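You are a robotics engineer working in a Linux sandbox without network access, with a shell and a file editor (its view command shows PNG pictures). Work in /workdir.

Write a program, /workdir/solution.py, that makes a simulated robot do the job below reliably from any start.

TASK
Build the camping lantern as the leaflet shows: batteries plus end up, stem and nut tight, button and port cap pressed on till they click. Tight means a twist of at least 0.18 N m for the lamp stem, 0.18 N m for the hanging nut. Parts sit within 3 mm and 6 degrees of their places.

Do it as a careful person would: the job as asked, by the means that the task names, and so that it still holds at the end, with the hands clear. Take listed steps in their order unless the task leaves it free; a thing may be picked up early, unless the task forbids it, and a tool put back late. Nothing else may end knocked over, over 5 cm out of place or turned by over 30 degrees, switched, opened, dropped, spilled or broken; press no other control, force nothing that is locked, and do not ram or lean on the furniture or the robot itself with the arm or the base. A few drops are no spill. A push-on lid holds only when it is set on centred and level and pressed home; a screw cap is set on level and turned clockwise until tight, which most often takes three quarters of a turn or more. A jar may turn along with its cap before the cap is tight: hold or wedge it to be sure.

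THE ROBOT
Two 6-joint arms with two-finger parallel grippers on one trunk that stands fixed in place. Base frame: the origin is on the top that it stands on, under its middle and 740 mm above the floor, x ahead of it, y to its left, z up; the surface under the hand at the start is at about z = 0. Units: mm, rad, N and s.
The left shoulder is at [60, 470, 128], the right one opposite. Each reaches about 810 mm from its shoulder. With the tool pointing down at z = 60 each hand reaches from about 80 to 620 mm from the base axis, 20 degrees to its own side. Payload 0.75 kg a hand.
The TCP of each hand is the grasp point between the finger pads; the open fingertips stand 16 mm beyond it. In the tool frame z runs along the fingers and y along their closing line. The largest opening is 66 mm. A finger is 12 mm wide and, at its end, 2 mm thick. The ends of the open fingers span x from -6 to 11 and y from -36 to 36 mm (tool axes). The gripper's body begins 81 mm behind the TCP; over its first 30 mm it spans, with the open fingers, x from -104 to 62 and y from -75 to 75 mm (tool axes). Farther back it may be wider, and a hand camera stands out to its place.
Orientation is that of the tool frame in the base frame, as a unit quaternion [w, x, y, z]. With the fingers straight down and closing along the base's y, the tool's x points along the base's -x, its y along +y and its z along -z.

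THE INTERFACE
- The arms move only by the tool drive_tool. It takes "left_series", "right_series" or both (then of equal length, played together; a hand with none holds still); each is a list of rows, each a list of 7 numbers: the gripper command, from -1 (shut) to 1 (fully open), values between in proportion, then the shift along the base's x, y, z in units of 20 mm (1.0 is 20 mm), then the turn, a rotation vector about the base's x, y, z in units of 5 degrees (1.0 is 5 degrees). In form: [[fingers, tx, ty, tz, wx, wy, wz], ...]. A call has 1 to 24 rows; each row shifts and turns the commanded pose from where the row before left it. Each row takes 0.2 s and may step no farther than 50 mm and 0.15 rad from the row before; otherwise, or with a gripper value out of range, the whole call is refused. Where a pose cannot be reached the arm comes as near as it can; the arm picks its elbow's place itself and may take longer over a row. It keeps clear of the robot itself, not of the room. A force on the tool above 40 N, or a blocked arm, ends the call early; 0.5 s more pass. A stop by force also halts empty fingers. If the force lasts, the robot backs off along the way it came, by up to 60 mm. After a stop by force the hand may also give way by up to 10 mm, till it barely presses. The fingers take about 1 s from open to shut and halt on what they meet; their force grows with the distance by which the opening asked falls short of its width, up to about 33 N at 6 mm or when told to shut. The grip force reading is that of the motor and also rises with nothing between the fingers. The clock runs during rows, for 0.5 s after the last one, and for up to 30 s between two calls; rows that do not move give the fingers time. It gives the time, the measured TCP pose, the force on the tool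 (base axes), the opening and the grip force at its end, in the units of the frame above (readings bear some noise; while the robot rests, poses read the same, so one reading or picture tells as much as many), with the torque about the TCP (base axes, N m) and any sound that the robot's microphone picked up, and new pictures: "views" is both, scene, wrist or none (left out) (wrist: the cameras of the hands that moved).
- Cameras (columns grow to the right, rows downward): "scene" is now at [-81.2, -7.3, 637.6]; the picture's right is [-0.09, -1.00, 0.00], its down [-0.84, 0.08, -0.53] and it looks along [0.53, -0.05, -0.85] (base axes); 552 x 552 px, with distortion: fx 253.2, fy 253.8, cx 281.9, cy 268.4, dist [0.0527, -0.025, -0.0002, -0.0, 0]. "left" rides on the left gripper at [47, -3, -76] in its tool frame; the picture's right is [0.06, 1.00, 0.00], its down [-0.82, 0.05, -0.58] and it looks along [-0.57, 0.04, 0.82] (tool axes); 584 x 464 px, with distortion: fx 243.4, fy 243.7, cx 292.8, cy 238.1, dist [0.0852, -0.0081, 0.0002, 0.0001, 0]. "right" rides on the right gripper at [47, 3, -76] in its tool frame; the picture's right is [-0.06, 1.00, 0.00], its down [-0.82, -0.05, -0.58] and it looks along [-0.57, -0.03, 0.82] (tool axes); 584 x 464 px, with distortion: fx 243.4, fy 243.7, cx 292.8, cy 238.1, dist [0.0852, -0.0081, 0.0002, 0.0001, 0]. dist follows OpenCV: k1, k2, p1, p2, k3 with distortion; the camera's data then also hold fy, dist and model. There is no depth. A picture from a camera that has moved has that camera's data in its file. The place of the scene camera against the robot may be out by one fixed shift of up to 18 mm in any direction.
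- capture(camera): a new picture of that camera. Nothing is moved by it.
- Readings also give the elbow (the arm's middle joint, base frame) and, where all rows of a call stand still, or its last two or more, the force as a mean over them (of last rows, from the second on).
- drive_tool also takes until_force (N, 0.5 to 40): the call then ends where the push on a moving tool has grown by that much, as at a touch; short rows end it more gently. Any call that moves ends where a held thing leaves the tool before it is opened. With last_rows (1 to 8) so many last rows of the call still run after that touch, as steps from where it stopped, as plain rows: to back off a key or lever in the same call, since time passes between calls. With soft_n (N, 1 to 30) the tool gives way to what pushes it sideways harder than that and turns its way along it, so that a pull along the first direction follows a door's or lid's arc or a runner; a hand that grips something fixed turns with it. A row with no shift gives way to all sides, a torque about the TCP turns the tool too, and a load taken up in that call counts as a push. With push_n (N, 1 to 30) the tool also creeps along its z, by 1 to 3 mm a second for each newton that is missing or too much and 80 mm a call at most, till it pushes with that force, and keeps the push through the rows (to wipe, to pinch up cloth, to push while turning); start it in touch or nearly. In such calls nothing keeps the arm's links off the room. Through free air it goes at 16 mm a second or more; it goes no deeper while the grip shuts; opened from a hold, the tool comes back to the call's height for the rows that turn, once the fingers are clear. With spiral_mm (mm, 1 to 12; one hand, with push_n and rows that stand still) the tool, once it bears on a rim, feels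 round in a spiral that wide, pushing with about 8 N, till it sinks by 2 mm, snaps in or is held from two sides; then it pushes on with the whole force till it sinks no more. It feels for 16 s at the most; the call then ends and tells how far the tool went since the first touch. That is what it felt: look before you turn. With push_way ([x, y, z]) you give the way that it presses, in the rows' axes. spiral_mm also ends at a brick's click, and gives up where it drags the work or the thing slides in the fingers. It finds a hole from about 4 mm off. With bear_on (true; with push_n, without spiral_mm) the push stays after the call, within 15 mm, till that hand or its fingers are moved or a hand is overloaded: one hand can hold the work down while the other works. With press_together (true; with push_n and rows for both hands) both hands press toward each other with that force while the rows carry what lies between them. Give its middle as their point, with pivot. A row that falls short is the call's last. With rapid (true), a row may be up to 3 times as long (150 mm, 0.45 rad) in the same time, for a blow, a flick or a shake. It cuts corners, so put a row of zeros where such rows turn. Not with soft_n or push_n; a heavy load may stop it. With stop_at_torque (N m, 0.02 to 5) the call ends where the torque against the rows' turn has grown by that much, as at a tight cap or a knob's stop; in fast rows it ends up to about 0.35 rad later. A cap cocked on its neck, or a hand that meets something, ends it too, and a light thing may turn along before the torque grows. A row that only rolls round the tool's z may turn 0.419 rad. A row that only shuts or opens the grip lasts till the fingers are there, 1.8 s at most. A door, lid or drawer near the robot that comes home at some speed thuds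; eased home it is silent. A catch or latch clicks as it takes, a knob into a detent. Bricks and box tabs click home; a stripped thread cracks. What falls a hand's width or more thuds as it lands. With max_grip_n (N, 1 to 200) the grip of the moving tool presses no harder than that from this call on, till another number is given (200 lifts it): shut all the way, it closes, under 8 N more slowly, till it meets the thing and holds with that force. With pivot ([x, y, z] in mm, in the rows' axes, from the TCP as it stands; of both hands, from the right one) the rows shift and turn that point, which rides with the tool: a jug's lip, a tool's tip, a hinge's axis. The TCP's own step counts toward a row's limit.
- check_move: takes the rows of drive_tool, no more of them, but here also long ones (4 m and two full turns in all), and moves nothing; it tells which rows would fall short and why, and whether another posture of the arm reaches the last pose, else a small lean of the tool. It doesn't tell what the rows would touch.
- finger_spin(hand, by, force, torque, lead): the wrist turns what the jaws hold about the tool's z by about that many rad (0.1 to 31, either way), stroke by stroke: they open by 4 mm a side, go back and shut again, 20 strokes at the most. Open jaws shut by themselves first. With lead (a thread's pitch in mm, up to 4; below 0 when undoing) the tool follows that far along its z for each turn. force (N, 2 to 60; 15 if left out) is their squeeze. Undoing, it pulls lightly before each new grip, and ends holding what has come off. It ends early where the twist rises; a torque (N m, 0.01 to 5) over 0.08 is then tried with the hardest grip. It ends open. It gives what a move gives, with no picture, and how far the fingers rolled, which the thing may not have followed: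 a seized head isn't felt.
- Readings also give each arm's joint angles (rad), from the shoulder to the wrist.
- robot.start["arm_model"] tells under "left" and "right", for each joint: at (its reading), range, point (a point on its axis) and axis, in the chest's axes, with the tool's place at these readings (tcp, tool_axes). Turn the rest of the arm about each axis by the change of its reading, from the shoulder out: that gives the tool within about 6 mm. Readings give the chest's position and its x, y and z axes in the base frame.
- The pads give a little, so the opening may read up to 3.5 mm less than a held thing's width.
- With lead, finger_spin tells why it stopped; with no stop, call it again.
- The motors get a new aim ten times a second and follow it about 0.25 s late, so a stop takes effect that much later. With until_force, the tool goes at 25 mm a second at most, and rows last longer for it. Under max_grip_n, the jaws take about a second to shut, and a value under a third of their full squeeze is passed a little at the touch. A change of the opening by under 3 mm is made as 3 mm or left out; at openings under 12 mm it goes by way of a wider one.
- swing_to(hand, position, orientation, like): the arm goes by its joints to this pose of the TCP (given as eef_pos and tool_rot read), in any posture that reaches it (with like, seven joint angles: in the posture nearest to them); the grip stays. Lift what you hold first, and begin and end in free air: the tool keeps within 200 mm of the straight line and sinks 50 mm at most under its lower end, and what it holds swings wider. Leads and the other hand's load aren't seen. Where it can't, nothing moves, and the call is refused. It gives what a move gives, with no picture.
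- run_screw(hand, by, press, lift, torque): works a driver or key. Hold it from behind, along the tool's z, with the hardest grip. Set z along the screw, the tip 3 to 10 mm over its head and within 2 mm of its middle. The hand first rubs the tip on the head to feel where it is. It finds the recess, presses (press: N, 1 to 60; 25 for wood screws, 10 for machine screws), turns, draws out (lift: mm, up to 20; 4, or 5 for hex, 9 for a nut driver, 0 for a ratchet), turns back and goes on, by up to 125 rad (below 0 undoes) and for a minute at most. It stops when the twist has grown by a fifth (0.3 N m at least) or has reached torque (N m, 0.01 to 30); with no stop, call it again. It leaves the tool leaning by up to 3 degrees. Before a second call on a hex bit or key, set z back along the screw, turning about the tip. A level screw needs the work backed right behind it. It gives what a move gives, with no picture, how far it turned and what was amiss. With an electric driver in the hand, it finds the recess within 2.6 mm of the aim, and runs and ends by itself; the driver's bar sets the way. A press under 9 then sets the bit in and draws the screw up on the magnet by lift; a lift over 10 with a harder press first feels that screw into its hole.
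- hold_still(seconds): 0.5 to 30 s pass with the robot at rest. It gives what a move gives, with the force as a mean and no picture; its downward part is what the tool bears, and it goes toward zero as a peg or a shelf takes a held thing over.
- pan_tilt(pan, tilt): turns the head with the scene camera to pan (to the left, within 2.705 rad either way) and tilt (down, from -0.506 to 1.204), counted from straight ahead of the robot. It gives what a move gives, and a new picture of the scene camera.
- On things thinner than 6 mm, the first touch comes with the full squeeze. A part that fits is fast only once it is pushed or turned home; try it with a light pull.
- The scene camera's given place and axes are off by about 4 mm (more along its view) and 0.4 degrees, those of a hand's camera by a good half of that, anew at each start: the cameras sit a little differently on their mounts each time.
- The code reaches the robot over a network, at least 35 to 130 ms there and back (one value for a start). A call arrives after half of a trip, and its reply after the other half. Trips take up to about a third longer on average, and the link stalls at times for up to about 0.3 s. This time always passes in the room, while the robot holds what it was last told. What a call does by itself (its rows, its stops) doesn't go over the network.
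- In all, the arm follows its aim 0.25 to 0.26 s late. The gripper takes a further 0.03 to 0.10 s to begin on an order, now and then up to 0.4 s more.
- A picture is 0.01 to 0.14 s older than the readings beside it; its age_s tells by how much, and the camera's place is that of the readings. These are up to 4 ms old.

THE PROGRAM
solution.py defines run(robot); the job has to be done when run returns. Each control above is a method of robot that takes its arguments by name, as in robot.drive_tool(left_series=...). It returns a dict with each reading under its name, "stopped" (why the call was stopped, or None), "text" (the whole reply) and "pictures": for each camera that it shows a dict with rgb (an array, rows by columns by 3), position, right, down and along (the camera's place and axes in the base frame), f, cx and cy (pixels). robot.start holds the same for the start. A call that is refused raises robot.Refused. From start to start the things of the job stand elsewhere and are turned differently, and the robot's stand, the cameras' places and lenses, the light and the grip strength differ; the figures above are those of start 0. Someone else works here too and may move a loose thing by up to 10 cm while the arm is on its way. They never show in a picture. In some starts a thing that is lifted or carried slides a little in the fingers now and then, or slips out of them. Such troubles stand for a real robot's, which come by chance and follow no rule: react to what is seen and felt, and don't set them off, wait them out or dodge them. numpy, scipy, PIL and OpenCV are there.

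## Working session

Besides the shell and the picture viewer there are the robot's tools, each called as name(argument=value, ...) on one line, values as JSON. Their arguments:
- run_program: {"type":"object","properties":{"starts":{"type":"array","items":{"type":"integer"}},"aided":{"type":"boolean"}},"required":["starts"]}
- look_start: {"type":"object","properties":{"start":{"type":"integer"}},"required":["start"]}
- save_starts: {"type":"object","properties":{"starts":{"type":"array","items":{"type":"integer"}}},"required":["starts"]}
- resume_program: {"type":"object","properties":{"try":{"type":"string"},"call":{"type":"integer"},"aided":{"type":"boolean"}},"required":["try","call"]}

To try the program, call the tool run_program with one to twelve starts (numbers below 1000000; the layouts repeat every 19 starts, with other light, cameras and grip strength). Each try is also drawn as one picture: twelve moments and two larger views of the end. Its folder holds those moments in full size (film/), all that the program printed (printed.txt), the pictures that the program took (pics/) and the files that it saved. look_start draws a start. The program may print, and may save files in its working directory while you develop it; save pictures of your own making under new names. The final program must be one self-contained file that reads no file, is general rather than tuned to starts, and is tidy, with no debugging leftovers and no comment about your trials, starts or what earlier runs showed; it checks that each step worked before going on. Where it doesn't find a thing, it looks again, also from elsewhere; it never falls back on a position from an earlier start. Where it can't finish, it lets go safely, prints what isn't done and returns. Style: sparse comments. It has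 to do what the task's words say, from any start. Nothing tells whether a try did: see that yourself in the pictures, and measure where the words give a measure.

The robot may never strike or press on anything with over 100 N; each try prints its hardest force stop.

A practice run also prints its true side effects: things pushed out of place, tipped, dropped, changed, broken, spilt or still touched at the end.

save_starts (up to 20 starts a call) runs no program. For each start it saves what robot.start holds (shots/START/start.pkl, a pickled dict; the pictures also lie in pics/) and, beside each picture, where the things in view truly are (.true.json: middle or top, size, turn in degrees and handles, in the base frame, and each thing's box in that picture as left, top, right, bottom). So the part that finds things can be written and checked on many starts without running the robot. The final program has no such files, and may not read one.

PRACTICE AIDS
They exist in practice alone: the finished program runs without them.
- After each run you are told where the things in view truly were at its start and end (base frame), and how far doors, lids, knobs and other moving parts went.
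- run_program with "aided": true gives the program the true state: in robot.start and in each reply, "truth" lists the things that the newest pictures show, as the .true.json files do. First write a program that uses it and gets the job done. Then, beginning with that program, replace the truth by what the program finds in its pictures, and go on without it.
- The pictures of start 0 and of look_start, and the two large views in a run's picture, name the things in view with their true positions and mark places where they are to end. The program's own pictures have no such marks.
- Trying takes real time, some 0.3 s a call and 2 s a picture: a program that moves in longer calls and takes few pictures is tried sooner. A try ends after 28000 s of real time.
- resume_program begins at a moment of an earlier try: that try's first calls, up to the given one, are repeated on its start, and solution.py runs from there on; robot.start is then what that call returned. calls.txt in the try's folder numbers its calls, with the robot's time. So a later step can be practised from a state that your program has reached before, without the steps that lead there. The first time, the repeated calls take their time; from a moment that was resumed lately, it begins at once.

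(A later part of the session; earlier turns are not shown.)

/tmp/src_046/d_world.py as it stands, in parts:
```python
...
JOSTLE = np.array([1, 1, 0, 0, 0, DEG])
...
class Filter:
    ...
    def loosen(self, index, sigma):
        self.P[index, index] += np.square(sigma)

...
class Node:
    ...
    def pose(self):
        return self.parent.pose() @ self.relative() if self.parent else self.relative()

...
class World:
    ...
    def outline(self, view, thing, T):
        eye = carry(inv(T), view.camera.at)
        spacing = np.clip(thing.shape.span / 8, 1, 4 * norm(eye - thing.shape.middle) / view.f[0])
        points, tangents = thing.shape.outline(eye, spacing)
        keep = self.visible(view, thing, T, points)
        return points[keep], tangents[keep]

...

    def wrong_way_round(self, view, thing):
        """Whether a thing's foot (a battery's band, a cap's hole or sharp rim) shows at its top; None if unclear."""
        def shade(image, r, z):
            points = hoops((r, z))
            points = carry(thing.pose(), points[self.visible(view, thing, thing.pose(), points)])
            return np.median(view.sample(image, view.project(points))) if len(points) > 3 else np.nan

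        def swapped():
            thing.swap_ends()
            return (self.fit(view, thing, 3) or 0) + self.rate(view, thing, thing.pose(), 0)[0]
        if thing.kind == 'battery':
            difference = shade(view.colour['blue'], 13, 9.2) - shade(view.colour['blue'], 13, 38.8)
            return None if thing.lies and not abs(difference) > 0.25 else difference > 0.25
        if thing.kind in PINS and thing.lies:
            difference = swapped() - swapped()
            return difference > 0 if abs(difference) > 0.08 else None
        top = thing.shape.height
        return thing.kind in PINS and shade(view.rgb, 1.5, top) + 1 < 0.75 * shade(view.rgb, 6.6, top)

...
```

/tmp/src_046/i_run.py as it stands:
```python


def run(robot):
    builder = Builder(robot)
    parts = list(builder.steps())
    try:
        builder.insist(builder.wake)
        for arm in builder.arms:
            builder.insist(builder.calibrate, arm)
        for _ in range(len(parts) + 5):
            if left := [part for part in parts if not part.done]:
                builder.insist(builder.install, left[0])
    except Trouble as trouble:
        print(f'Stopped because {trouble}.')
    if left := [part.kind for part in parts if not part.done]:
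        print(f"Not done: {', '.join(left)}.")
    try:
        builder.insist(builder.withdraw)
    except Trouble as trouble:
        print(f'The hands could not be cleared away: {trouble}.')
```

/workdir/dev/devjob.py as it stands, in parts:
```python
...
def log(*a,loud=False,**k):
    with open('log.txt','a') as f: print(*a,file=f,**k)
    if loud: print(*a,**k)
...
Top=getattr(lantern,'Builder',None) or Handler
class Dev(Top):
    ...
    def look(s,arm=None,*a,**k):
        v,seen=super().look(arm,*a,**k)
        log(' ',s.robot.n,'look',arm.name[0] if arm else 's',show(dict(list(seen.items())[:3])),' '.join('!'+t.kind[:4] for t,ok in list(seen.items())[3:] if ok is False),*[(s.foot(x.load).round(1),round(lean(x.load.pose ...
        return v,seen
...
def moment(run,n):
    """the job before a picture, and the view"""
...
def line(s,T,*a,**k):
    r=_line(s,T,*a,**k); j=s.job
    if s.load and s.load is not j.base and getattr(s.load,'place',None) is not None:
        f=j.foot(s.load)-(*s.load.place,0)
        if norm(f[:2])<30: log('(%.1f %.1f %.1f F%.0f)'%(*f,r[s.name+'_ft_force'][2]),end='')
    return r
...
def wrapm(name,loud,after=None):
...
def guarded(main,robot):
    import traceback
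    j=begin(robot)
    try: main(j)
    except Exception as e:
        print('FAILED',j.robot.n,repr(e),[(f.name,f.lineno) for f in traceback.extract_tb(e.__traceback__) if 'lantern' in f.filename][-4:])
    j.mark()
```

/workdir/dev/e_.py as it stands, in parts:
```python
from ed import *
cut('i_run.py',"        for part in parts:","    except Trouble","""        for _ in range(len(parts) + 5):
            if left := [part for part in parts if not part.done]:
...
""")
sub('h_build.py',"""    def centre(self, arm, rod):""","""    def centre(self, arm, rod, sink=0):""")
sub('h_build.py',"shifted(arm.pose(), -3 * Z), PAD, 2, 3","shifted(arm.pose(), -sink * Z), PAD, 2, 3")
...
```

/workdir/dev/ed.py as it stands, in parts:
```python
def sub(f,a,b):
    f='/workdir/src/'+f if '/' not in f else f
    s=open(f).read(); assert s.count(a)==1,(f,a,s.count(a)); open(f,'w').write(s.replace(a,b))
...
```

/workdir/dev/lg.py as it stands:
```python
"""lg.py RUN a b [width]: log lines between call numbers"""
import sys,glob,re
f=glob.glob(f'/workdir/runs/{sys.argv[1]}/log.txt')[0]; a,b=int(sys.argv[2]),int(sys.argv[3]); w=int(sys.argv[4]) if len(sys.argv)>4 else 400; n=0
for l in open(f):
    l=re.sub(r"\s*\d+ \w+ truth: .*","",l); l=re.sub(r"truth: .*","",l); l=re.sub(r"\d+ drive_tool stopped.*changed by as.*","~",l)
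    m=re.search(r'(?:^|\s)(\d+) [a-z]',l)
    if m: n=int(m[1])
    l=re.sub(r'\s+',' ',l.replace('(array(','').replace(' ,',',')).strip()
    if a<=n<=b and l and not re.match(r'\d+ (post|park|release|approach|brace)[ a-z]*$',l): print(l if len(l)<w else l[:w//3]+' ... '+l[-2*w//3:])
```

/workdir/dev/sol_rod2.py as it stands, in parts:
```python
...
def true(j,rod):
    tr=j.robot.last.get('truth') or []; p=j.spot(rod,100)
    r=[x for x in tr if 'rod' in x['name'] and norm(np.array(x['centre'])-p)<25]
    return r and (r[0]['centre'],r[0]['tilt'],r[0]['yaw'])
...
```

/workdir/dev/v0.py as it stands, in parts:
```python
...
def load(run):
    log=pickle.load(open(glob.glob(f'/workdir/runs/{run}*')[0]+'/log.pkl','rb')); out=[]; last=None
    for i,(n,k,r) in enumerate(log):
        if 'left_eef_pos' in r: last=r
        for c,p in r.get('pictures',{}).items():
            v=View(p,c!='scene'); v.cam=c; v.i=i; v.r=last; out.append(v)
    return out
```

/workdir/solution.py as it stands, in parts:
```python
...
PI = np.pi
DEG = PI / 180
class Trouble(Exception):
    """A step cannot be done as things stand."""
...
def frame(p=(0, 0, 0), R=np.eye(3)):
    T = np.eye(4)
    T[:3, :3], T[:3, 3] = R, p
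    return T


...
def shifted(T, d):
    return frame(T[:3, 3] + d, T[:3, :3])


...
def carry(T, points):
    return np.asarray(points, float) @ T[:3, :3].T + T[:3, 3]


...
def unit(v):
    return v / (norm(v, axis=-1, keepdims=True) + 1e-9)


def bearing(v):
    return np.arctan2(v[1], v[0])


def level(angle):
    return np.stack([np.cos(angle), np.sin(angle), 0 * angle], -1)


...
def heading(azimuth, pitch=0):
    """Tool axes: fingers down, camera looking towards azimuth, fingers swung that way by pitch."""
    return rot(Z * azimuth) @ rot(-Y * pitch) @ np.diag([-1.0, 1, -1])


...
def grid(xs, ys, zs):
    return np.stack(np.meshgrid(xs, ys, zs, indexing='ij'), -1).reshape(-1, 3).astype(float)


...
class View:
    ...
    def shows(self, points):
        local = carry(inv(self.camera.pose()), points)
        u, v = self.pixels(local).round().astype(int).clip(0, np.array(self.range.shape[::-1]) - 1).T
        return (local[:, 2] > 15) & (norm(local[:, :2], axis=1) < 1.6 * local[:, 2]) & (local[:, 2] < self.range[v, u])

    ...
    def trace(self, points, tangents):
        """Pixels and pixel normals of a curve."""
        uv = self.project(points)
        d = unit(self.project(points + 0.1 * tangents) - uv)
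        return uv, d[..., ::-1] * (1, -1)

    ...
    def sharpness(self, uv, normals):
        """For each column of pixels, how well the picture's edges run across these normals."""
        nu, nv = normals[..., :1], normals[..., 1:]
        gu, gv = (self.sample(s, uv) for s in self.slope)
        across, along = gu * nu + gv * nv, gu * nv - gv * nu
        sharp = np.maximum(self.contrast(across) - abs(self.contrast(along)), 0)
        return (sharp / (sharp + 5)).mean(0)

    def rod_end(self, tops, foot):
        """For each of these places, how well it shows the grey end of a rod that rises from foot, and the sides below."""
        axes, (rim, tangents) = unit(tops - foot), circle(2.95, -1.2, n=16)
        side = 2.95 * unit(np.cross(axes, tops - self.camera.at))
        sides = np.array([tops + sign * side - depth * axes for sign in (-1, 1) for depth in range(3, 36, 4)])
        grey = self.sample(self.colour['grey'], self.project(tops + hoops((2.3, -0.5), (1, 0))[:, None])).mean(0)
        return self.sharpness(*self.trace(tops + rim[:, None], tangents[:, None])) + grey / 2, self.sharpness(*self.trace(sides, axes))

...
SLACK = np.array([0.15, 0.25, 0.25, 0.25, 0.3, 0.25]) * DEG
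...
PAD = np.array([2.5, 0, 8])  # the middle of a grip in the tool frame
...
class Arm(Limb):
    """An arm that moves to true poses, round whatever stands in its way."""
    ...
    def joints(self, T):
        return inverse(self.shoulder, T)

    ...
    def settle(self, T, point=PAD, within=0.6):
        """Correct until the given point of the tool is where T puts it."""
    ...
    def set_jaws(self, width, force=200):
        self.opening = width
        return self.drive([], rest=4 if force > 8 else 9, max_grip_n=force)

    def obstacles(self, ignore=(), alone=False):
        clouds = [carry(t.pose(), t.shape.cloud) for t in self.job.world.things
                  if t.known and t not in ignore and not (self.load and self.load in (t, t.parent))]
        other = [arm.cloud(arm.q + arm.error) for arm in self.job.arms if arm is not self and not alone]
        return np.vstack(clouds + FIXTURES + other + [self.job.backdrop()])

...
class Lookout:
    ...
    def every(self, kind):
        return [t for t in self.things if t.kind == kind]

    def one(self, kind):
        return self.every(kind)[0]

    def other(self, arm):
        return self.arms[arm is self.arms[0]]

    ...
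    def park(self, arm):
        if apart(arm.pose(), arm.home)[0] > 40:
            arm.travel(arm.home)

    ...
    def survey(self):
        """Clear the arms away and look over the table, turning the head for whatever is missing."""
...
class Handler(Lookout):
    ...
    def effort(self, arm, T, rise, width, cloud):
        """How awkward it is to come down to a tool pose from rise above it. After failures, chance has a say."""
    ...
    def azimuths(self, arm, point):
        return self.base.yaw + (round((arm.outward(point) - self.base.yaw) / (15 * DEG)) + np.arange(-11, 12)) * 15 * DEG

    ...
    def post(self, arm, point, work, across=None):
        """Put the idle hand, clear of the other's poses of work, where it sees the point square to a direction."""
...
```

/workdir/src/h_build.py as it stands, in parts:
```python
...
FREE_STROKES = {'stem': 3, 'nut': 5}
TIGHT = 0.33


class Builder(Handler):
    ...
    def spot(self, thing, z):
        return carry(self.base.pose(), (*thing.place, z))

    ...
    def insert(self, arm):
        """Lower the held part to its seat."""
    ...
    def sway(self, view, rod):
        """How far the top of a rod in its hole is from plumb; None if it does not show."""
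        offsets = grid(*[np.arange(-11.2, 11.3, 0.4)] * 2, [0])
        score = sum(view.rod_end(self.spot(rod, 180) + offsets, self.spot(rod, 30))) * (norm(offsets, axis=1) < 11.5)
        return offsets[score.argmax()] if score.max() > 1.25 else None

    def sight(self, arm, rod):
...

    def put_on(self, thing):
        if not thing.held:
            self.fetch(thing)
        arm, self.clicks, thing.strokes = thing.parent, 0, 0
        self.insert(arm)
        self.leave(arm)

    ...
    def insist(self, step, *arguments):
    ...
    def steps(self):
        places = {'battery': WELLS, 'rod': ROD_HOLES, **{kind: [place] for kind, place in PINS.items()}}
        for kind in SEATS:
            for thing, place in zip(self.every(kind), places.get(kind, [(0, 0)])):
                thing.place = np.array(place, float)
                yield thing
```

```bash
cd /workdir/dev && python - <<'E'
from ed import *
sub('d_world.py',"""    def wrong_way_round(self, view, thing):""","""    def slants(self, view, rod, sways):
        \"\"\"For each of these shifts of its top, how much of a standing rod's sides the view shows.\"\"\"
        local, tangents = self.outline(view, rod, rod.pose())
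        points = carry(rod.pose(), local)[:, None] + sways * (local[:, 2, None, None] - 10) / 150
        return len(local) and len(local) * view.sharpness(*view.trace(points, tangents[:, None] @ rod.pose()[:3, :3].T))

    def wrong_way_round(self, view, thing):""")
sub('h_build.py',"""TIGHT = 0.33
""","""TIGHT = 0.33
SWAYS = np.array([p for p in grid(*[np.arange(-11.2, 11.3, 0.4)] * 2, [0]) if norm(p) < 11.5])  # of a rod's top in its hole
""")
sub('h_build.py',"""        offsets = grid(*[np.arange(-11.2, 11.3, 0.4)] * 2, [0])
        score = sum(view.rod_end(self.spot(rod, 180) + offsets, self.spot(rod, 30))) * (norm(offsets, axis=1) < 11.5)
        return offsets[score.argmax()] if score.max() > 1.25 else None
""","""        score = sum(view.rod_end(self.spot(rod, 180) + SWAYS, self.spot(rod, 30)))
        return SWAYS[score.argmax()] if score.max() > 1.25 else None
""")
sub('h_build.py',"""    def put_on(self, thing):""","""    def side_view(self, arm):
        \"\"\"A hand's view of the finished lantern.\"\"\"
        for doubt in (1, 5):
            self.world.state.loosen(self.base.index, 0.3 * JOSTLE)
            self.world.state.loosen(arm.slack, doubt * SLACK)
            view, seen = self.look(arm, self.one('hood'))
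            if seen.get(self.one('hood')):
                return view
        raise Trouble('the lantern does not show from the side')

    def side_sways(self):
        \"\"\"The sway of each rod under the hood, as seen from four sides.\"\"\"
        scores = {rod: -0.03 * (SWAYS ** 2).sum(1) for rod in self.every('rod')}
        for turn, arm in itertools.product((PI / 4, -PI / 4), self.arms):
            self.post(arm, self.base.at + 100 * Z, [self.other(arm).pose()], level(self.base.yaw + turn))
            view = self.side_view(arm)
            for rod in scores:
                scores[rod] += self.world.slants(view, rod, SWAYS)
        return {rod: SWAYS[score.argmax()] for rod, score in scores.items()}

    def right_rod(self, rod, sway):
        \"\"\"Take a tipped rod from the side and stand it plumb.\"\"\"
        def at(z, R, sway, back=0):
            return frame(self.spot(rod, z) + sway * (z - 30) / 150 - R @ (PAD + Z * (3 + back)), R)
        ways = []
        for arm in self.arms:
            cloud = arm.obstacles([rod], alone=True)
            for z, azimuth, pitch in itertools.product((148, 100), self.azimuths(arm, rod.at), np.radians([50, 70, 90])):
                R = heading(azimuth, pitch)
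                poses = at(z, R, sway), at(z, R, 0), at(z, R, sway, 45)
                ways.append((max(self.effort(arm, T, 0, 20, cloud) for T in poses) - z / 15, arm, z, R))
        cost, arm, z, R = min(ways, key=lambda way: way[0])
        if cost == np.inf:
            raise Trouble('no hand gets at a leaning rod')
        self.park(self.other(arm))
        arm.opening = 40
        arm.travel(at(z, R, sway, 45))
        for back, arm.opening in ((20, 30), (0, 20)):
            self.side_view(arm)
            arm.line(at(z, R, sway, back), step=8)
            arm.settle(at(z, R, sway, back), within=0.5 + back / 20)
        arm.set_jaws(0, 8)
        arm.settle(shifted(at(z, R, 0), -0.7 * Z), within=0.35)
        arm.set_jaws(20)
        arm.line(at(z, R, 0, 60))

    def inspect(self):
        \"\"\"Look the finished lantern over, and right the rods that have tipped under its hood.\"\"\"
        self.survey()
        for _ in range(3):
            tipped = {rod: sway for rod, sway in self.side_sways().items() if norm(sway) > 5}
            if not tipped:
                return
            for rod, sway in tipped.items():
                self.right_rod(rod, sway)
        raise Trouble('a rod still leans')

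    def put_on(self, thing):""")
sub('i_run.py',"""    except Trouble as trouble:
        print(f'Stopped""","""        builder.insist(builder.inspect)
    except Trouble as trouble:
        print(f'Stopped""")
E
cd /workdir && python build.py && cat > dev/sol_rods.py <<'E'
import sys; sys.path.insert(0,'/workdir/dev')
from devjob import *
def true_sways(j):
    T=j.robot.pic.get('truth') or []
    return [(t.get('name'),t.get('middle')) for t in T if 'guard' in str(t.get('name')) or 'cover' in str(t.get('name'))]
def side_sways(j):
    r=Top.side_sways(j); log(j.robot.n,'SWAYS',*[s[:2].round(1) for s in r.values()],loud=True); j.rounds+=1
    if j.rounds>6: return {}
    return r
Dev.side_sways=side_sways; Dev.rounds=0
wrapm('right_rod',0); wrapm('inspect',0)
def centre(j,arm,rod): arm.set_jaws(36)
Dev.balance=lambda *a:None; Dev.steady=lambda *a:None; Dev.centre=centre
def main(j):
    lantern.Builder=lambda robot:j
    for k in ('button','cap','battery'):
        for t in j.every(k): t.done=True
    lantern.run(j.robot); log('END',j.robot.n,loud=True)
def run(robot): guarded(main,robot)
E
cp dev/sol_rods.py solution.py; cat > /tmp/side2.py <<'E'
import sys; sys.path.insert(0,'/workdir/dev')
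from devjob import *
class Stop(Exception): pass
for d in sorted(glob.glob('/workdir/runs/046_*'))[::3]:
    j,arm=moment(d.split('/')[-1],9999); list(j.steps())
    for a in j.arms: a.q=a.joints(a.home)-a.error; a.load=None
    print(d[-3:],j.base.at.round())
    def travel(s,T):
        print('   ',s.name[0],'az',round(bearing(T[:3,2])/DEG),'pitch',round(np.arccos(-T[2,2])/DEG),T[:3,3].round(),(s.joints(T)/DEG).round()); raise Stop
    Arm.travel=travel
    for turn,arm in itertools.product((PI/4,-PI/4),j.arms):
        try: j.post(arm,j.base.at+100*Z,[j.other(arm).pose()],level(j.base.yaw+turn)); print('park')
        except Stop: pass
    for rod in j.every('rod'):
        u=unit((rod.at-j.base.at)*(1,1,0)); print(round(bearing(u)/DEG))
        for sw in (-9*u,9*np.cross(Z,u)):
            t=time.time()
            try: j.right_rod(rod,sw)
            except Stop: pass
            except Trouble as e: print('   ',e)
    print(time.time()-t)
E
cd dev && python /tmp/side2.py; python -c "
import json,glob
f=sorted(glob.glob('/workdir/shots/*/pics/*.true.json'))[0]; print(str(json.load(open(f)))[:500])"
```

```text
2151 lines
126 [250.  41.  -0.]
    l az -126 pitch 50 [314. 123. 167.] [-33.  14.  97. -51.  79. 108.]
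    r az 30 pitch 60 [158. -14. 151.] [ 98.  12. 110. -72.  58. 111.]
    l az -46 pitch 60 [193. 104. 141.] [ -87.   -9.  139.   94.   34. -118.]
    r az 130 pitch 70 [305. -23. 130.] [  40.   33.   87.   73.   80. -118.]
-56
    r az 124 pitch 90 [309. -47. 102.] [  35.   40.   97.   91.   89. -137.]
    r az 124 pitch 90 [317. -47. 150.] [  35.   34.   95.   91.   89. -130.]
34
    l az -146 pitch 50 [325.  92. 138.] [-37.  30.  77. -46.  93. 116.]
    l az -146 pitch 90 [337. 108. 150.] [-29.  44.  77. -76. 113. 124.]
124
    l az -56 pitch 70 [193. 125. 122.] [ -82.   -8.  153.  140.   39. -157.]
    l az -41 pitch 90 [171. 118. 150.] [-100.    6.  148.  118.   77. -157.]
-146
    r az 34 pitch 90 [162. -19. 102.] [ 101.   29.  122. -110.   79.  152.]
    r az 34 pitch 90 [162. -27. 150.] [ 101.   20.  123. -109.   76.  145.]
1.4027838706970215
129 [242.  42.  -0.]
    l az -87 pitch 70 [242. 123. 129.] [ -43.   -3.  144. -115.   46.  143.]
    r az 90 pitch 50 [248. -58. 167.] [ 54.  -1. 118.  57.  33. -77.]
    l az -27 pitch 60 [151.  93. 150.] [-102.    1.  126.   72.   62. -118.]
    r az 30 pitch 50 [159. -13. 167.] [ 95.   9. 104. -56.  56.  94.]
-176
    l az -11 pitch 50 [152.  47. 138.] [ -98.   14.  103.   54.   71. -110.]
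    r az 34 pitch 50 [154.  11. 138.] [ 95.  14. 103. -59.  52.  96.]
-86
    r az 94 pitch 90 [249. -64. 102.] [  46.   23.  134.  130.   75. -163.]
    r az 94 pitch 90 [256. -68. 150.] [  44.   14.  134.  126.   70. -154.]
4
    l az -161 pitch 50 [331.  58. 138.] [-41.  45.  51. -44. 109. 115.]
    l az -146 pitch 90 [343.  83. 150.] [-32.  47.  70. -78. 112. 120.]
94
    l az -86 pitch 50 [237. 133. 138.] [-48. -11. 135. -67.  31.  91.]
    l az -86 pitch 90 [228. 151. 150.] [ -37.    3.  153. -128.   75.  161.]
1.2197065353393555
132 [245.  40.  -0.]
    l az -107 pitch 60 [277. 135. 150.] [-32.   2. 123. -72.  61. 117.]
    r az 90 pitch 60 [247. -63. 149.] [  51.   -0.  127.   90.   33. -112.]
    l az -27 pitch 60 [157.  88. 150.] [-101.    1.  125.   72.   61. -117.]
    r az 130 pitch 60 [312. -38. 149.] [  39.   28.   85.   62.   79. -110.]
-17
    r az 148 pitch 50 [328.   3. 138.] [  45.   47.   48.   49.   97. -102.]
    r az 148 pitch 90 [347.   1. 150.] [  39.   61.   42.   85.  109. -104.]
73
    l az -107 pitch 90 [277. 141. 102.] [-27.  25. 130. -98.  86. 155.]
    l az -107 pitch 90 [271. 147. 150.] [-26.  15. 132. -97.  85. 147.]
163
    l az -17 pitch 90 [147.  70. 150.] [-107.   22.  119.   90.   90. -141.]
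    l az -17 pitch 90 [138.  66. 150.] [-108.   23.  117.   89.   91. -140.]
-107
    r az 88 pitch 90 [228. -64. 102.] [  52.   21.  140.  143.   75. -169.]
    r az 88 pitch 90 [234. -70. 150.] [  50.   10.  140.  139.   67. -161.]
1.325995683670044
135 [189. -21.  -0.]
    l az -95 pitch 50 [200.  75. 166.] [-58.  -7. 125. -58.  33.  80.]
    r az 94 pitch 70 [ 197. -101.  128.] [  50.   -2.  144.  116.   46. -143.]
    l az -135 pitch 50 [259.  45. 166.] [-46.  20.  89. -52.  78. 104.]
    r az 34 pitch 60 [104. -81. 148.] [109.   1. 125. -72.  61. 118.]
12
    l az -168 pitch 50 [278.  -3. 138.] [-50.  53.  36. -47. 112. 108.]
    l az -153 pitch 90 [290.  22. 150.] [-41.  51.  63. -81. 110. 115.]
102
    l az -93 pitch 50 [181.  69. 138.] [-62.  -6. 129. -66.  26.  86.]
    l az -93 pitch 90 [174.  87. 150.] [ -55.    6.  148. -139.   70.  163.]
-168
    r az 27 pitch 50 [103. -49. 138.] [105.   9. 111. -57.  63. 108.]
    r az 27 pitch 50 [ 99. -54. 138.] [106.   8. 112. -57.  64. 108.]
-78
    r az 102 pitch 90 [ 210. -125.  102.] [  38.   20.  144.  116.   83. -165.]
    r az 102 pitch 90 [ 217. -128.  150.] [  37.    9.  143.  112.   79. -154.]
1.3236334323883057
{'time_s': 0.0, 'things': [{'name': 'lantern base', 'centre': [345.0, -82.0, 50.0], 'size': [128.0, 168.0, 100.0], 'yaw': -79.0, 'tilt': 0, 'foot_top_z': [0.0, 100.0], 'box': [-33, -20, 149, 195]}, {'name': 'large battery', 'centre': [230.0, 55.0, 25.0], 'size': [26.0, 26.0, 50.0], 'yaw': -58.0, 'tilt': 0, 'foot_top_z': [0.0, 51.0]}, {'name': 'guard rod', 'centre': [188.0, 276.0, 88.0], 'size': [6.0, 6.0, 160.0], 'yaw': -85.0, 'tilt': 0, 'foot_top_z': [8.0, 168.0]}, {'name': 'large battery', 'ce
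```

run_program(starts=[126,129,134,137], aided=true)

```text
start 126: the program ran to its end; ended at 2212 s after 1148 calls; force stops 0; side effects: none; picture: runs/048_start126/film.png
truly, at the start (base frame, mm): lantern base middle [304.0, 72.0, 50.0], turned -94.0 degrees; large battery middle [300.0, 296.0, 25.0], turned 168.0 degrees; guard rod middle [262.0, 421.0, 88.0], turned -94.0 degrees; large battery middle [362.0, 504.0, 25.0], turned 140.0 degrees; guard rod middle [305.0, 418.0, 88.0], turned -94.0 degrees; large battery middle [213.0, 551.0, 25.0], turned 15.0 degrees; guard rod middle [348.0, 415.0, 88.0], turned -94.0 degrees; large battery middle [142.0, 216.0, 25.0], turned -42.0 degrees; guard rod middle [391.0, 412.0, 88.0], turned -94.0 degrees; battery cover middle [417.0, 246.0, 23.0], turned -95.0 degrees; diffuser tube middle [425.0, 339.0, 37.0], turned 37.0 degrees; globe seal middle [104.0, -50.0, 4.0], turned 115.0 degrees; lantern globe middle [435.0, -148.0, 50.0], turned -84.0 degrees; reflector disc middle [300.0, -85.0, 12.0], turned -177.0 degrees; lantern hood middle [360.0, -291.0, 20.0], turned 105.0 degrees; lamp stem middle [447.0, 409.0, 76.0], turned -94.0 degrees
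truly, at the end (base frame, mm): lantern base middle [229.0, 45.0, 50.0], turned -98.0 degrees; large battery middle [300.0, 296.0, 25.0], turned 168.0 degrees; guard rod middle [205.0, 10.0, 100.0], turned 145.0 degrees; large battery middle [362.0, 504.0, 25.0], turned 140.0 degrees; guard rod middle [216.0, 86.0, 100.0], turned -124.0 degrees; large battery middle [213.0, 551.0, 25.0], turned 15.0 degrees; guard rod middle [292.0, 75.0, 100.0], turned 139.0 degrees; large battery middle [142.0, 216.0, 25.0], turned -42.0 degrees; guard rod middle [281.0, -1.0, 100.0], turned -147.0 degrees; battery cover middle [248.0, 42.0, 65.0], turned -109.0 degrees; diffuser tube middle [248.0, 42.0, 125.0], turned -7.0 degrees; globe seal middle [248.0, 42.0, 74.0], turned 65.0 degrees; lantern globe middle [249.0, 42.0, 128.0], turned -23.0 degrees; lantern hood middle [249.0, 43.0, 192.0], turned 100.0 degrees; lamp stem middle [249.0, 42.0, 156.0], turned -23.0 degrees; hanging nut middle [249.0, 42.0, 234.0], turned -137.0 degrees
46 move base [245.  38.  -0.]
976 SWAYS [-1.6 -2. ] [ 0.8 -0.8] [-0.8 -8.4] [ 8.  -1.2]
1036 inspect  TROUBLE the lantern does not show from the side
1056 SWAYS [ 0.8 -0.8] [ 0.4 -0.8] [-1.2 -6.4] [ 5.2 -2. ]
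1095 inspect  TROUBLE the lantern does not show from the side
1104 inspect  TROUBLE the lantern does not show from the side
1111 inspect  TROUBLE the lantern does not show from the side
1118 inspect  TROUBLE the lantern does not show from the side
1125 inspect  TROUBLE the lantern does not show from the side
1132 inspect  TROUBLE the lantern does not show from the side
1139 inspect  TROUBLE the lantern does not show from the side
1146 inspect  TROUBLE the lantern does not show from the side
Stopped because the lantern does not show from the side.
END 1148
MARK 1148

start 129: the program ran to its end; ended at 2280 s after 1132 calls; force stops 0; side effects: none; picture: runs/048_start129/film.png
truly, at the start (base frame, mm): lantern base middle [304.0, 111.0, 50.0], turned -177.0 degrees; large battery middle [101.0, 65.0, 25.0], turned 30.0 degrees; guard rod middle [189.0, 404.0, 88.0], turned -84.0 degrees; large battery middle [444.0, 117.0, 25.0], turned -18.0 degrees; guard rod middle [234.0, 406.0, 88.0], turned -84.0 degrees; large battery middle [166.0, 70.0, 25.0], turned 81.0 degrees; guard rod middle [275.0, 413.0, 88.0], turned -84.0 degrees; large battery middle [490.0, 435.0, 25.0], turned -151.0 degrees; guard rod middle [317.0, 417.0, 88.0], turned -84.0 degrees; battery cover middle [299.0, 285.0, 23.0], turned -44.0 degrees; diffuser tube middle [187.0, 147.0, 37.0], turned 115.0 degrees; globe seal middle [309.0, -125.0, 4.0], turned 66.0 degrees; lantern globe middle [444.0, -77.0, 50.0], turned 11.0 degrees; reflector disc middle [158.0, -221.0, 12.0], turned 62.0 degrees; lantern hood middle [540.0, -244.0, 20.0], turned -161.0 degrees; lamp stem middle [373.0, 423.0, 76.0], turned -84.0 degrees
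truly, at the end (base frame, mm): lantern base middle [260.0, 61.0, 50.0], turned 140.0 degrees; large battery middle [101.0, 65.0, 25.0], turned 30.0 degrees; guard rod middle [244.0, 96.0, 100.0], turned 18.0 degrees; large battery middle [444.0, 117.0, 25.0], turned -18.0 degrees; guard rod middle [301.0, 50.0, 100.0], turned -84.0 degrees; large battery middle [135.0, -96.0, 25.0], turned 82.0 degrees; guard rod middle [255.0, -5.0, 100.0], turned 177.0 degrees; large battery middle [490.0, 435.0, 25.0], turned -151.0 degrees; guard rod middle [193.0, 45.0, 100.0], turned -84.0 degrees; battery cover middle [247.0, 45.0, 65.0], turned -74.0 degrees; diffuser tube middle [247.0, 45.0, 125.0], turned 117.0 degrees; globe seal middle [247.0, 45.0, 74.0], turned -178.0 degrees; lantern globe middle [248.0, 45.0, 128.0], turned -6.0 degrees; reflector disc middle [248.0, 45.0, 183.0], turned 42.0 degrees; lantern hood middle [247.0, 46.0, 192.0], turned -120.0 degrees; lamp stem middle [247.0, 46.0, 156.0], turned -122.0 degrees
54 move diffuser [151. 200.   0.]
86 move battery [131. -99.   0.]
110 move base [245.  39.  -0.]
1020 inspect  TROUBLE the lantern does not show from the side
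1029 inspect  TROUBLE the lantern does not show from the side
1039 inspect  TROUBLE the lantern does not show from the side
1053 inspect  TROUBLE the lantern does not show from the side
1075 SWAYS [-2.   3.6] [4.8 8.4] [3.2 1.2] [ 3.6 -6.8]
1081 right_rod rod  TROUBLE the lantern does not show from the side
1088 inspect  TROUBLE the lantern does not show from the side
1103 inspect  TROUBLE the lantern does not show from the side
1115 inspect  TROUBLE the lantern does not show from the side
1128 inspect  TROUBLE the lantern does not show from the side
Stopped because the lantern does not show from the side.
END 1132
MARK 1132

start 134: the program ran to its end; ended at 2135 s after 1076 calls; force stops 0; side effects: none; picture: runs/048_start134/film.png
truly, at the start (base frame, mm): lantern base middle [188.0, -11.0, 50.0], turned -43.0 degrees; large battery middle [328.0, -215.0, 25.0], turned -156.0 degrees; guard rod middle [320.0, 348.0, 88.0], turned -80.0 degrees; large battery middle [122.0, 197.0, 25.0], turned 13.0 degrees; guard rod middle [362.0, 356.0, 88.0], turned -80.0 degrees; large battery middle [290.0, 272.0, 25.0], turned -177.0 degrees; guard rod middle [405.0, 364.0, 88.0], turned -80.0 degrees; large battery middle [348.0, 287.0, 25.0], turned -30.0 degrees; guard rod middle [447.0, 372.0, 88.0], turned -80.0 degrees; battery cover middle [393.0, 185.0, 23.0], turned -19.0 degrees; diffuser tube middle [106.0, 257.0, 37.0], turned 58.0 degrees; globe seal middle [443.0, -160.0, 4.0], turned 2.0 degrees; lantern globe middle [572.0, -185.0, 50.0], turned -9.0 degrees; reflector disc middle [372.0, -8.0, 12.0], turned -151.0 degrees; lantern hood middle [597.0, -352.0, 20.0], turned 158.0 degrees; lamp stem middle [502.0, 382.0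, 76.0], turned -80.0 degrees
truly, at the end (base frame, mm): lantern base middle [188.0, -10.0, 50.0], turned -42.0 degrees; large battery middle [328.0, -215.0, 25.0], turned -156.0 degrees; guard rod middle [204.0, -50.0, 100.0], turned -129.0 degrees; large battery middle [122.0, 197.0, 25.0], turned 13.0 degrees; guard rod middle [147.0, 2.0, 100.0], turned -90.0 degrees; large battery middle [290.0, 272.0, 25.0], turned -177.0 degrees; guard rod middle [198.0, 59.0, 100.0], turned -162.0 degrees; large battery middle [348.0, 287.0, 25.0], turned -30.0 degrees; battery cover middle [202.0, 5.0, 65.0], turned -49.0 degrees; diffuser tube middle [201.0, 6.0, 125.0], turned -17.0 degrees; globe seal middle [202.0, 5.0, 74.0], turned -60.0 degrees; lantern globe middle [202.0, 5.0, 128.0], turned 34.0 degrees; lantern hood middle [202.0, 5.0, 192.0], turned -146.0 degrees; hanging nut middle [201.0, 5.0, 234.0], turned 150.0 degrees; dimmer button middle [460.0, 47.0, 9.0], turned -135.0 degrees; port cap middle [384.0, -98.0, 8.0], turned 172.0 degrees
950 SWAYS [-7.2 -3.2] [ 4.8 -4. ] [-1.6 -0.4] [-6.8  5.6]
1026 SWAYS [0.8 0.8] [-5.2  4. ] [-1.2 -0.4] [4.4 6. ]
1071 SWAYS [1.2 0.8] [-0.8  0.4] [-1.2  0. ] [-0.4 -1.2]
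END 1076
MARK 1076

start 137: the program ran to its end; ended at 1988 s after 1017 calls; force stops 0; side effects: none; picture: runs/048_start137/film.png
truly, at the start (base frame, mm): lantern base middle [232.0, -30.0, 50.0], turned -94.0 degrees; large battery middle [345.0, -108.0, 25.0], turned 90.0 degrees; guard rod middle [228.0, 303.0, 88.0], turned -92.0 degrees; large battery middle [366.0, 413.0, 25.0], turned -43.0 degrees; guard rod middle [271.0, 301.0, 88.0], turned -92.0 degrees; large battery middle [417.0, 225.0, 25.0], turned -116.0 degrees; guard rod middle [314.0, 300.0, 88.0], turned -92.0 degrees; large battery middle [185.0, 169.0, 25.0], turned -29.0 degrees; guard rod middle [357.0, 298.0, 88.0], turned -92.0 degrees; battery cover middle [286.0, 120.0, 23.0], turned 13.0 degrees; diffuser tube middle [441.0, 410.0, 37.0], turned 179.0 degrees; globe seal middle [-25.0, -219.0, 4.0], turned -15.0 degrees; lantern globe middle [461.0, -298.0, 50.0], turned -24.0 degrees; reflector disc middle [227.0, -300.0, 12.0], turned -115.0 degrees; lantern hood middle [429.0, -449.0, 20.0], turned -83.0 degrees; lamp stem middle [413.0, 296.0, 76.0], turned -92.0 degrees
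truly, at the end (base frame, mm): lantern base middle [165.0, -23.0, 50.0], turned -96.0 degrees; large battery middle [345.0, -108.0, 25.0], turned 90.0 degrees; guard rod middle [141.0, -60.0, 100.0], turned -173.0 degrees; large battery middle [366.0, 413.0, 25.0], turned -43.0 degrees; guard rod middle [150.0, 18.0, 100.0], turned -126.0 degrees; large battery middle [417.0, 225.0, 25.0], turned -116.0 degrees; guard rod middle [227.0, 11.0, 100.0], turned 142.0 degrees; large battery middle [185.0, 169.0, 25.0], turned -29.0 degrees; battery cover middle [184.0, -24.0, 65.0], turned -4.0 degrees; diffuser tube middle [185.0, -26.0, 125.0], turned 104.0 degrees; globe seal middle [184.0, -24.0, 74.0], turned -50.0 degrees; lantern globe middle [183.0, -25.0, 128.0], turned 14.0 degrees; reflector disc middle [184.0, -25.0, 183.0], turned -76.0 degrees; lantern hood middle [184.0, -24.0, 192.0], turned -27.0 degrees; lamp stem middle [185.0, -24.0, 156.0], turned -129.0 degrees; hanging nut middle [185.0, -24.0, 234.0], turned -138.0 degrees
50 move base [179. -18.  -0.]
912 SWAYS [9.6 4. ] [-5.2  6.4] [ 8.8 -2.8] [-0.4 -5.2]
1013 SWAYS [ 1.2 -0.8] [1.2 1.2] [0.8 1.6] [-4. -2.]
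END 1017
MARK 1017
```

```bash
cd /workdir/dev && cat see.py && python lg.py 048_start126 955 1060 110 | grep -av "^$" | grep -a "look\|right_rod\|SWAY" | head -50; python see.py 048_start126 raw all 966 969 973 976 1036 1095
```

```text
"""see.py RUN [kind] n n n : overlays after the look"""
from devjob import *
cv2.imwrite('/workdir/v/z.png',np.zeros((8,8,3),np.uint8)); run=sys.argv[1]; a=sys.argv[2:]; kind=None; dots=True; ims=[]
for n in a:
    if n=='raw': dots=False; continue
    if n=='dots': dots=True; continue
    if n=='all': kind=None; continue
    if not n.isdigit(): kind=n; continue
    j,arm=moment(run,int(n)); v,seen=j.look(arm)
    if kind:
        k,*pad=kind.split(':'); t=min(j.every(k),key=lambda t:min(norm(t.middle-x.at) for x in j.arms) if t.known else 1e9)
        im=zoom(j.world,v,t,size=340,pad=float(pad[0]) if pad else 1.5,dots=dots)
    else: im=overlay(j.world,v,1 if len(a)>2 else 2,flip=bool(arm),mask=False,things=None if dots else [Thing(Filter(),'cap')])
    cv2.putText(im,n,(4,16),0,.55,(0,255,255),2); ims.append(im)
tile(ims,min(len(ims),4 if kind else 2))
962 look s leaf:0.90 base:0.80 hood:0.73
965 look l hood:0.87 base:0.75
968 look r hood:0.89 base:0.69 cove:0.57
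972 look l hood:0.89 base:0.78 cove:0.69
975 look r !hood:0.00 base:0.70
976 look r hood:0.46 !base:0.00 !cove !seal !nut !butt
976 SWAYS [-1.6 -2. ] [ 0.8 -0.8] [-0.8 -8.4] [ 8. -1.2]
976 right_rod rod
980 look l hood:0.92
982 look l hood:0.92
999 right_rod rod
999 right_rod rod
1004 look r hood:0.98
1007 look r hood:0.93
1023 right_rod rod
1026 look l hood:0.87 base:0.71
1028 look r hood:0.91 base:0.70 cove:0.63
1032 look l hood:0.87 base:0.76 cove:0.71
1035 look r !hood:0.00 base:0.73
1036 look r !hood:0.00 base:0.73
1042 look s leaf:0.90 base:0.81 hood:0.74 !nut
1045 look l hood:0.93 base:0.74
1048 look r hood:0.87 base:0.72 cove:0.64
1053 look l hood:0.86 base:0.75 cove:0.75
1056 look r hood:0.91 base:0.72
1056 SWAYS [ 0.8 -0.8] [ 0.4 -0.8] [-1.2 -6.4] [ 5.2 -2. ]
1056 right_rod rod
1059 look l hood:0.93
```

View /workdir/v/z.png

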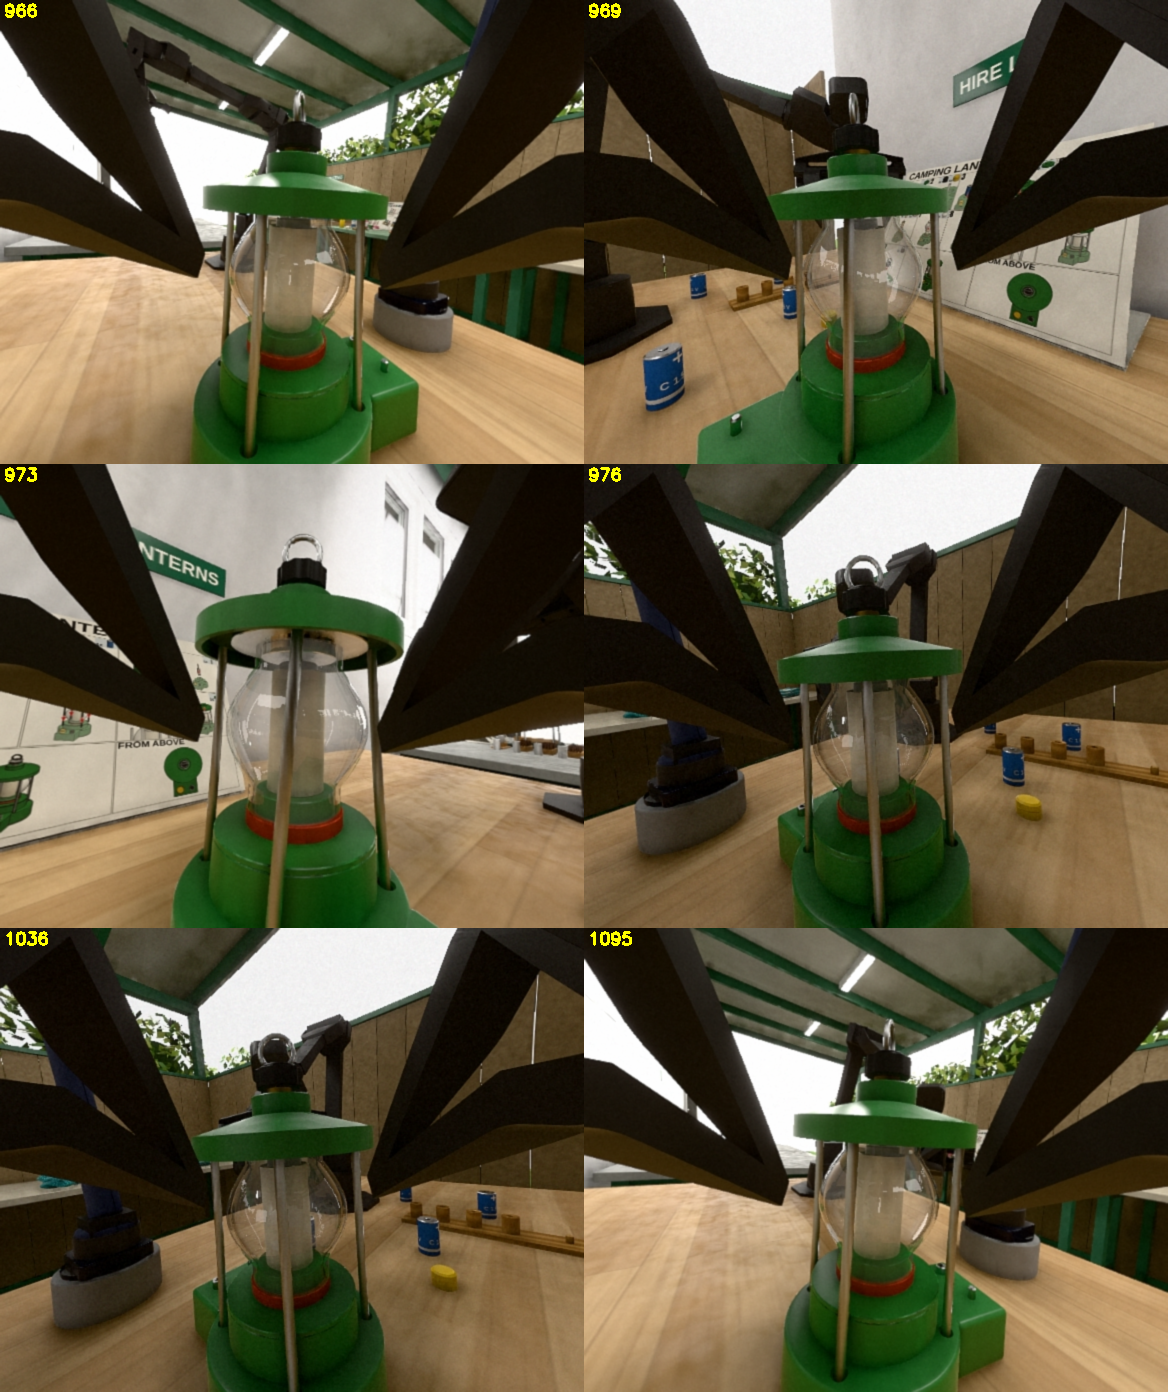

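```bash
cd /workdir/dev && python lg.py 048_start126 1060 1150 110 | grep -a "look\|right_rod\|SWAY" | head -20;  python lg.py 048_start129 1000 1150 110 | grep -a "look\|right_rod\|SWAY" | head -40; python see.py 048_start126 dots all 975 976 1035 1095
```

```text
1061 look l hood:0.85
1071 right_rod rod
1071 right_rod rod
1076 look r hood:0.98
1079 look r hood:0.94
1091 right_rod rod
1094 look l !hood:0.00 base:0.76
1095 look l !hood:0.00 base:0.78
1100 look s leaf:0.90 base:0.84 hood:0.73 !cove
1103 look l !hood:0.00 base:0.78
1104 look l !hood:0.00 base:0.81
1107 look s leaf:0.92 base:0.82 hood:0.73 !cove
1110 look l !hood:0.00 base:0.76
1111 look l !hood:0.00 base:0.77
1114 look s leaf:0.92 base:0.85 hood:0.74 !cove
1117 look l !hood:0.00 base:0.74
1118 look l !hood:0.00 base:0.78
1121 look s leaf:0.92 base:0.82 hood:0.74 !cove
1124 look l !hood:0.00 base:0.78
1125 look l !hood:0.00 base:0.78
1013 look s leaf:0.81 base:0.69 hood:0.75 !cove
1016 look l hood:0.48 !leaf:0.00 !base:0.00 !cove !batt !batt !seal !nut
1019 look r !hood:0.00 base:0.66 cove:0.71
1020 look r !hood:0.00 base:0.66 cove:0.68
1025 look s leaf:0.82 base:0.76 hood:0.65 !cove !nut
1028 look l !hood:0.00 !leaf:0.00 base:0.72
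1029 look l !hood:0.00 base:0.75 !nut
1032 look s leaf:0.82 base:0.81 hood:0.64 !cove
1035 look l hood:0.48 !leaf:0.00 !base:0.00 !cove !seal !nut
1038 look r !hood:0.00 base:0.66 cove:0.70
1039 look r !hood:0.00 base:0.68 cove:0.69
1045 look s leaf:0.82 base:0.80 hood:0.63
1049 look l hood:0.53 !leaf:0.00 !base:0.00 !cove !seal !nut
1052 look r !hood:0.00 base:0.67 cove:0.69
1053 look r !hood:0.00 base:0.67 cove:0.66
1058 look s leaf:0.85 base:0.82 hood:0.59 !nut
1062 look l hood:0.57 !leaf:0.00 !base:0.00 !cove !seal !nut
1065 look r hood:0.47 !base:0.00 !cove:0.00 !batt !batt !seal !nut
1069 look l !hood:0.00 base:0.71 cove:0.55
1070 look l hood:0.46 !base:0.00 !cove:0.00 !seal !nut
1074 look r !hood:0.00 base:0.67 cove:0.48
1075 look r hood:0.47 !base:0.00 !cove:0.00 !batt !seal !nut
1075 SWAYS [-2. 3.6] [4.8 8.4] [3.2 1.2] [ 3.6 -6.8]
1075 right_rod rod
1080 look r !hood:0.00 base:0.69 cove:0.65
1081 look r !hood:0.00 base:0.61 cove:0.67
1081 right_rod rod TROUBLE the lantern does not show from the side
1084 look s leaf:0.86 base:0.80 hood:0.63 !cove
1087 look l !hood:0.00 leaf:0.50 base:0.77
1088 look l !hood:0.00 leaf:0.46 base:0.80
1091 look s leaf:0.82 base:0.81 hood:0.61
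1094 look l hood:0.55 !leaf:0.00 !base:0.00 !cove !seal !nut
1098 look r hood:0.47 !base:0.00 !cove:0.00 !batt !batt !seal !nut
1102 look l !hood:0.00 base:0.70 cove:0.53
1103 look l !hood:0.00 base:0.70 cove:0.57
1108 look s leaf:0.82 base:0.81 hood:0.59 !nut
1111 look l hood:0.53 !leaf:0.00 !base:0.00 !cove !seal !nut
1114 look r !hood:0.00 base:0.70 cove:0.69
1115 look r !hood:0.00 base:0.69 cove:0.67
1121 look s leaf:0.86 base:0.79 hood:0.60
```

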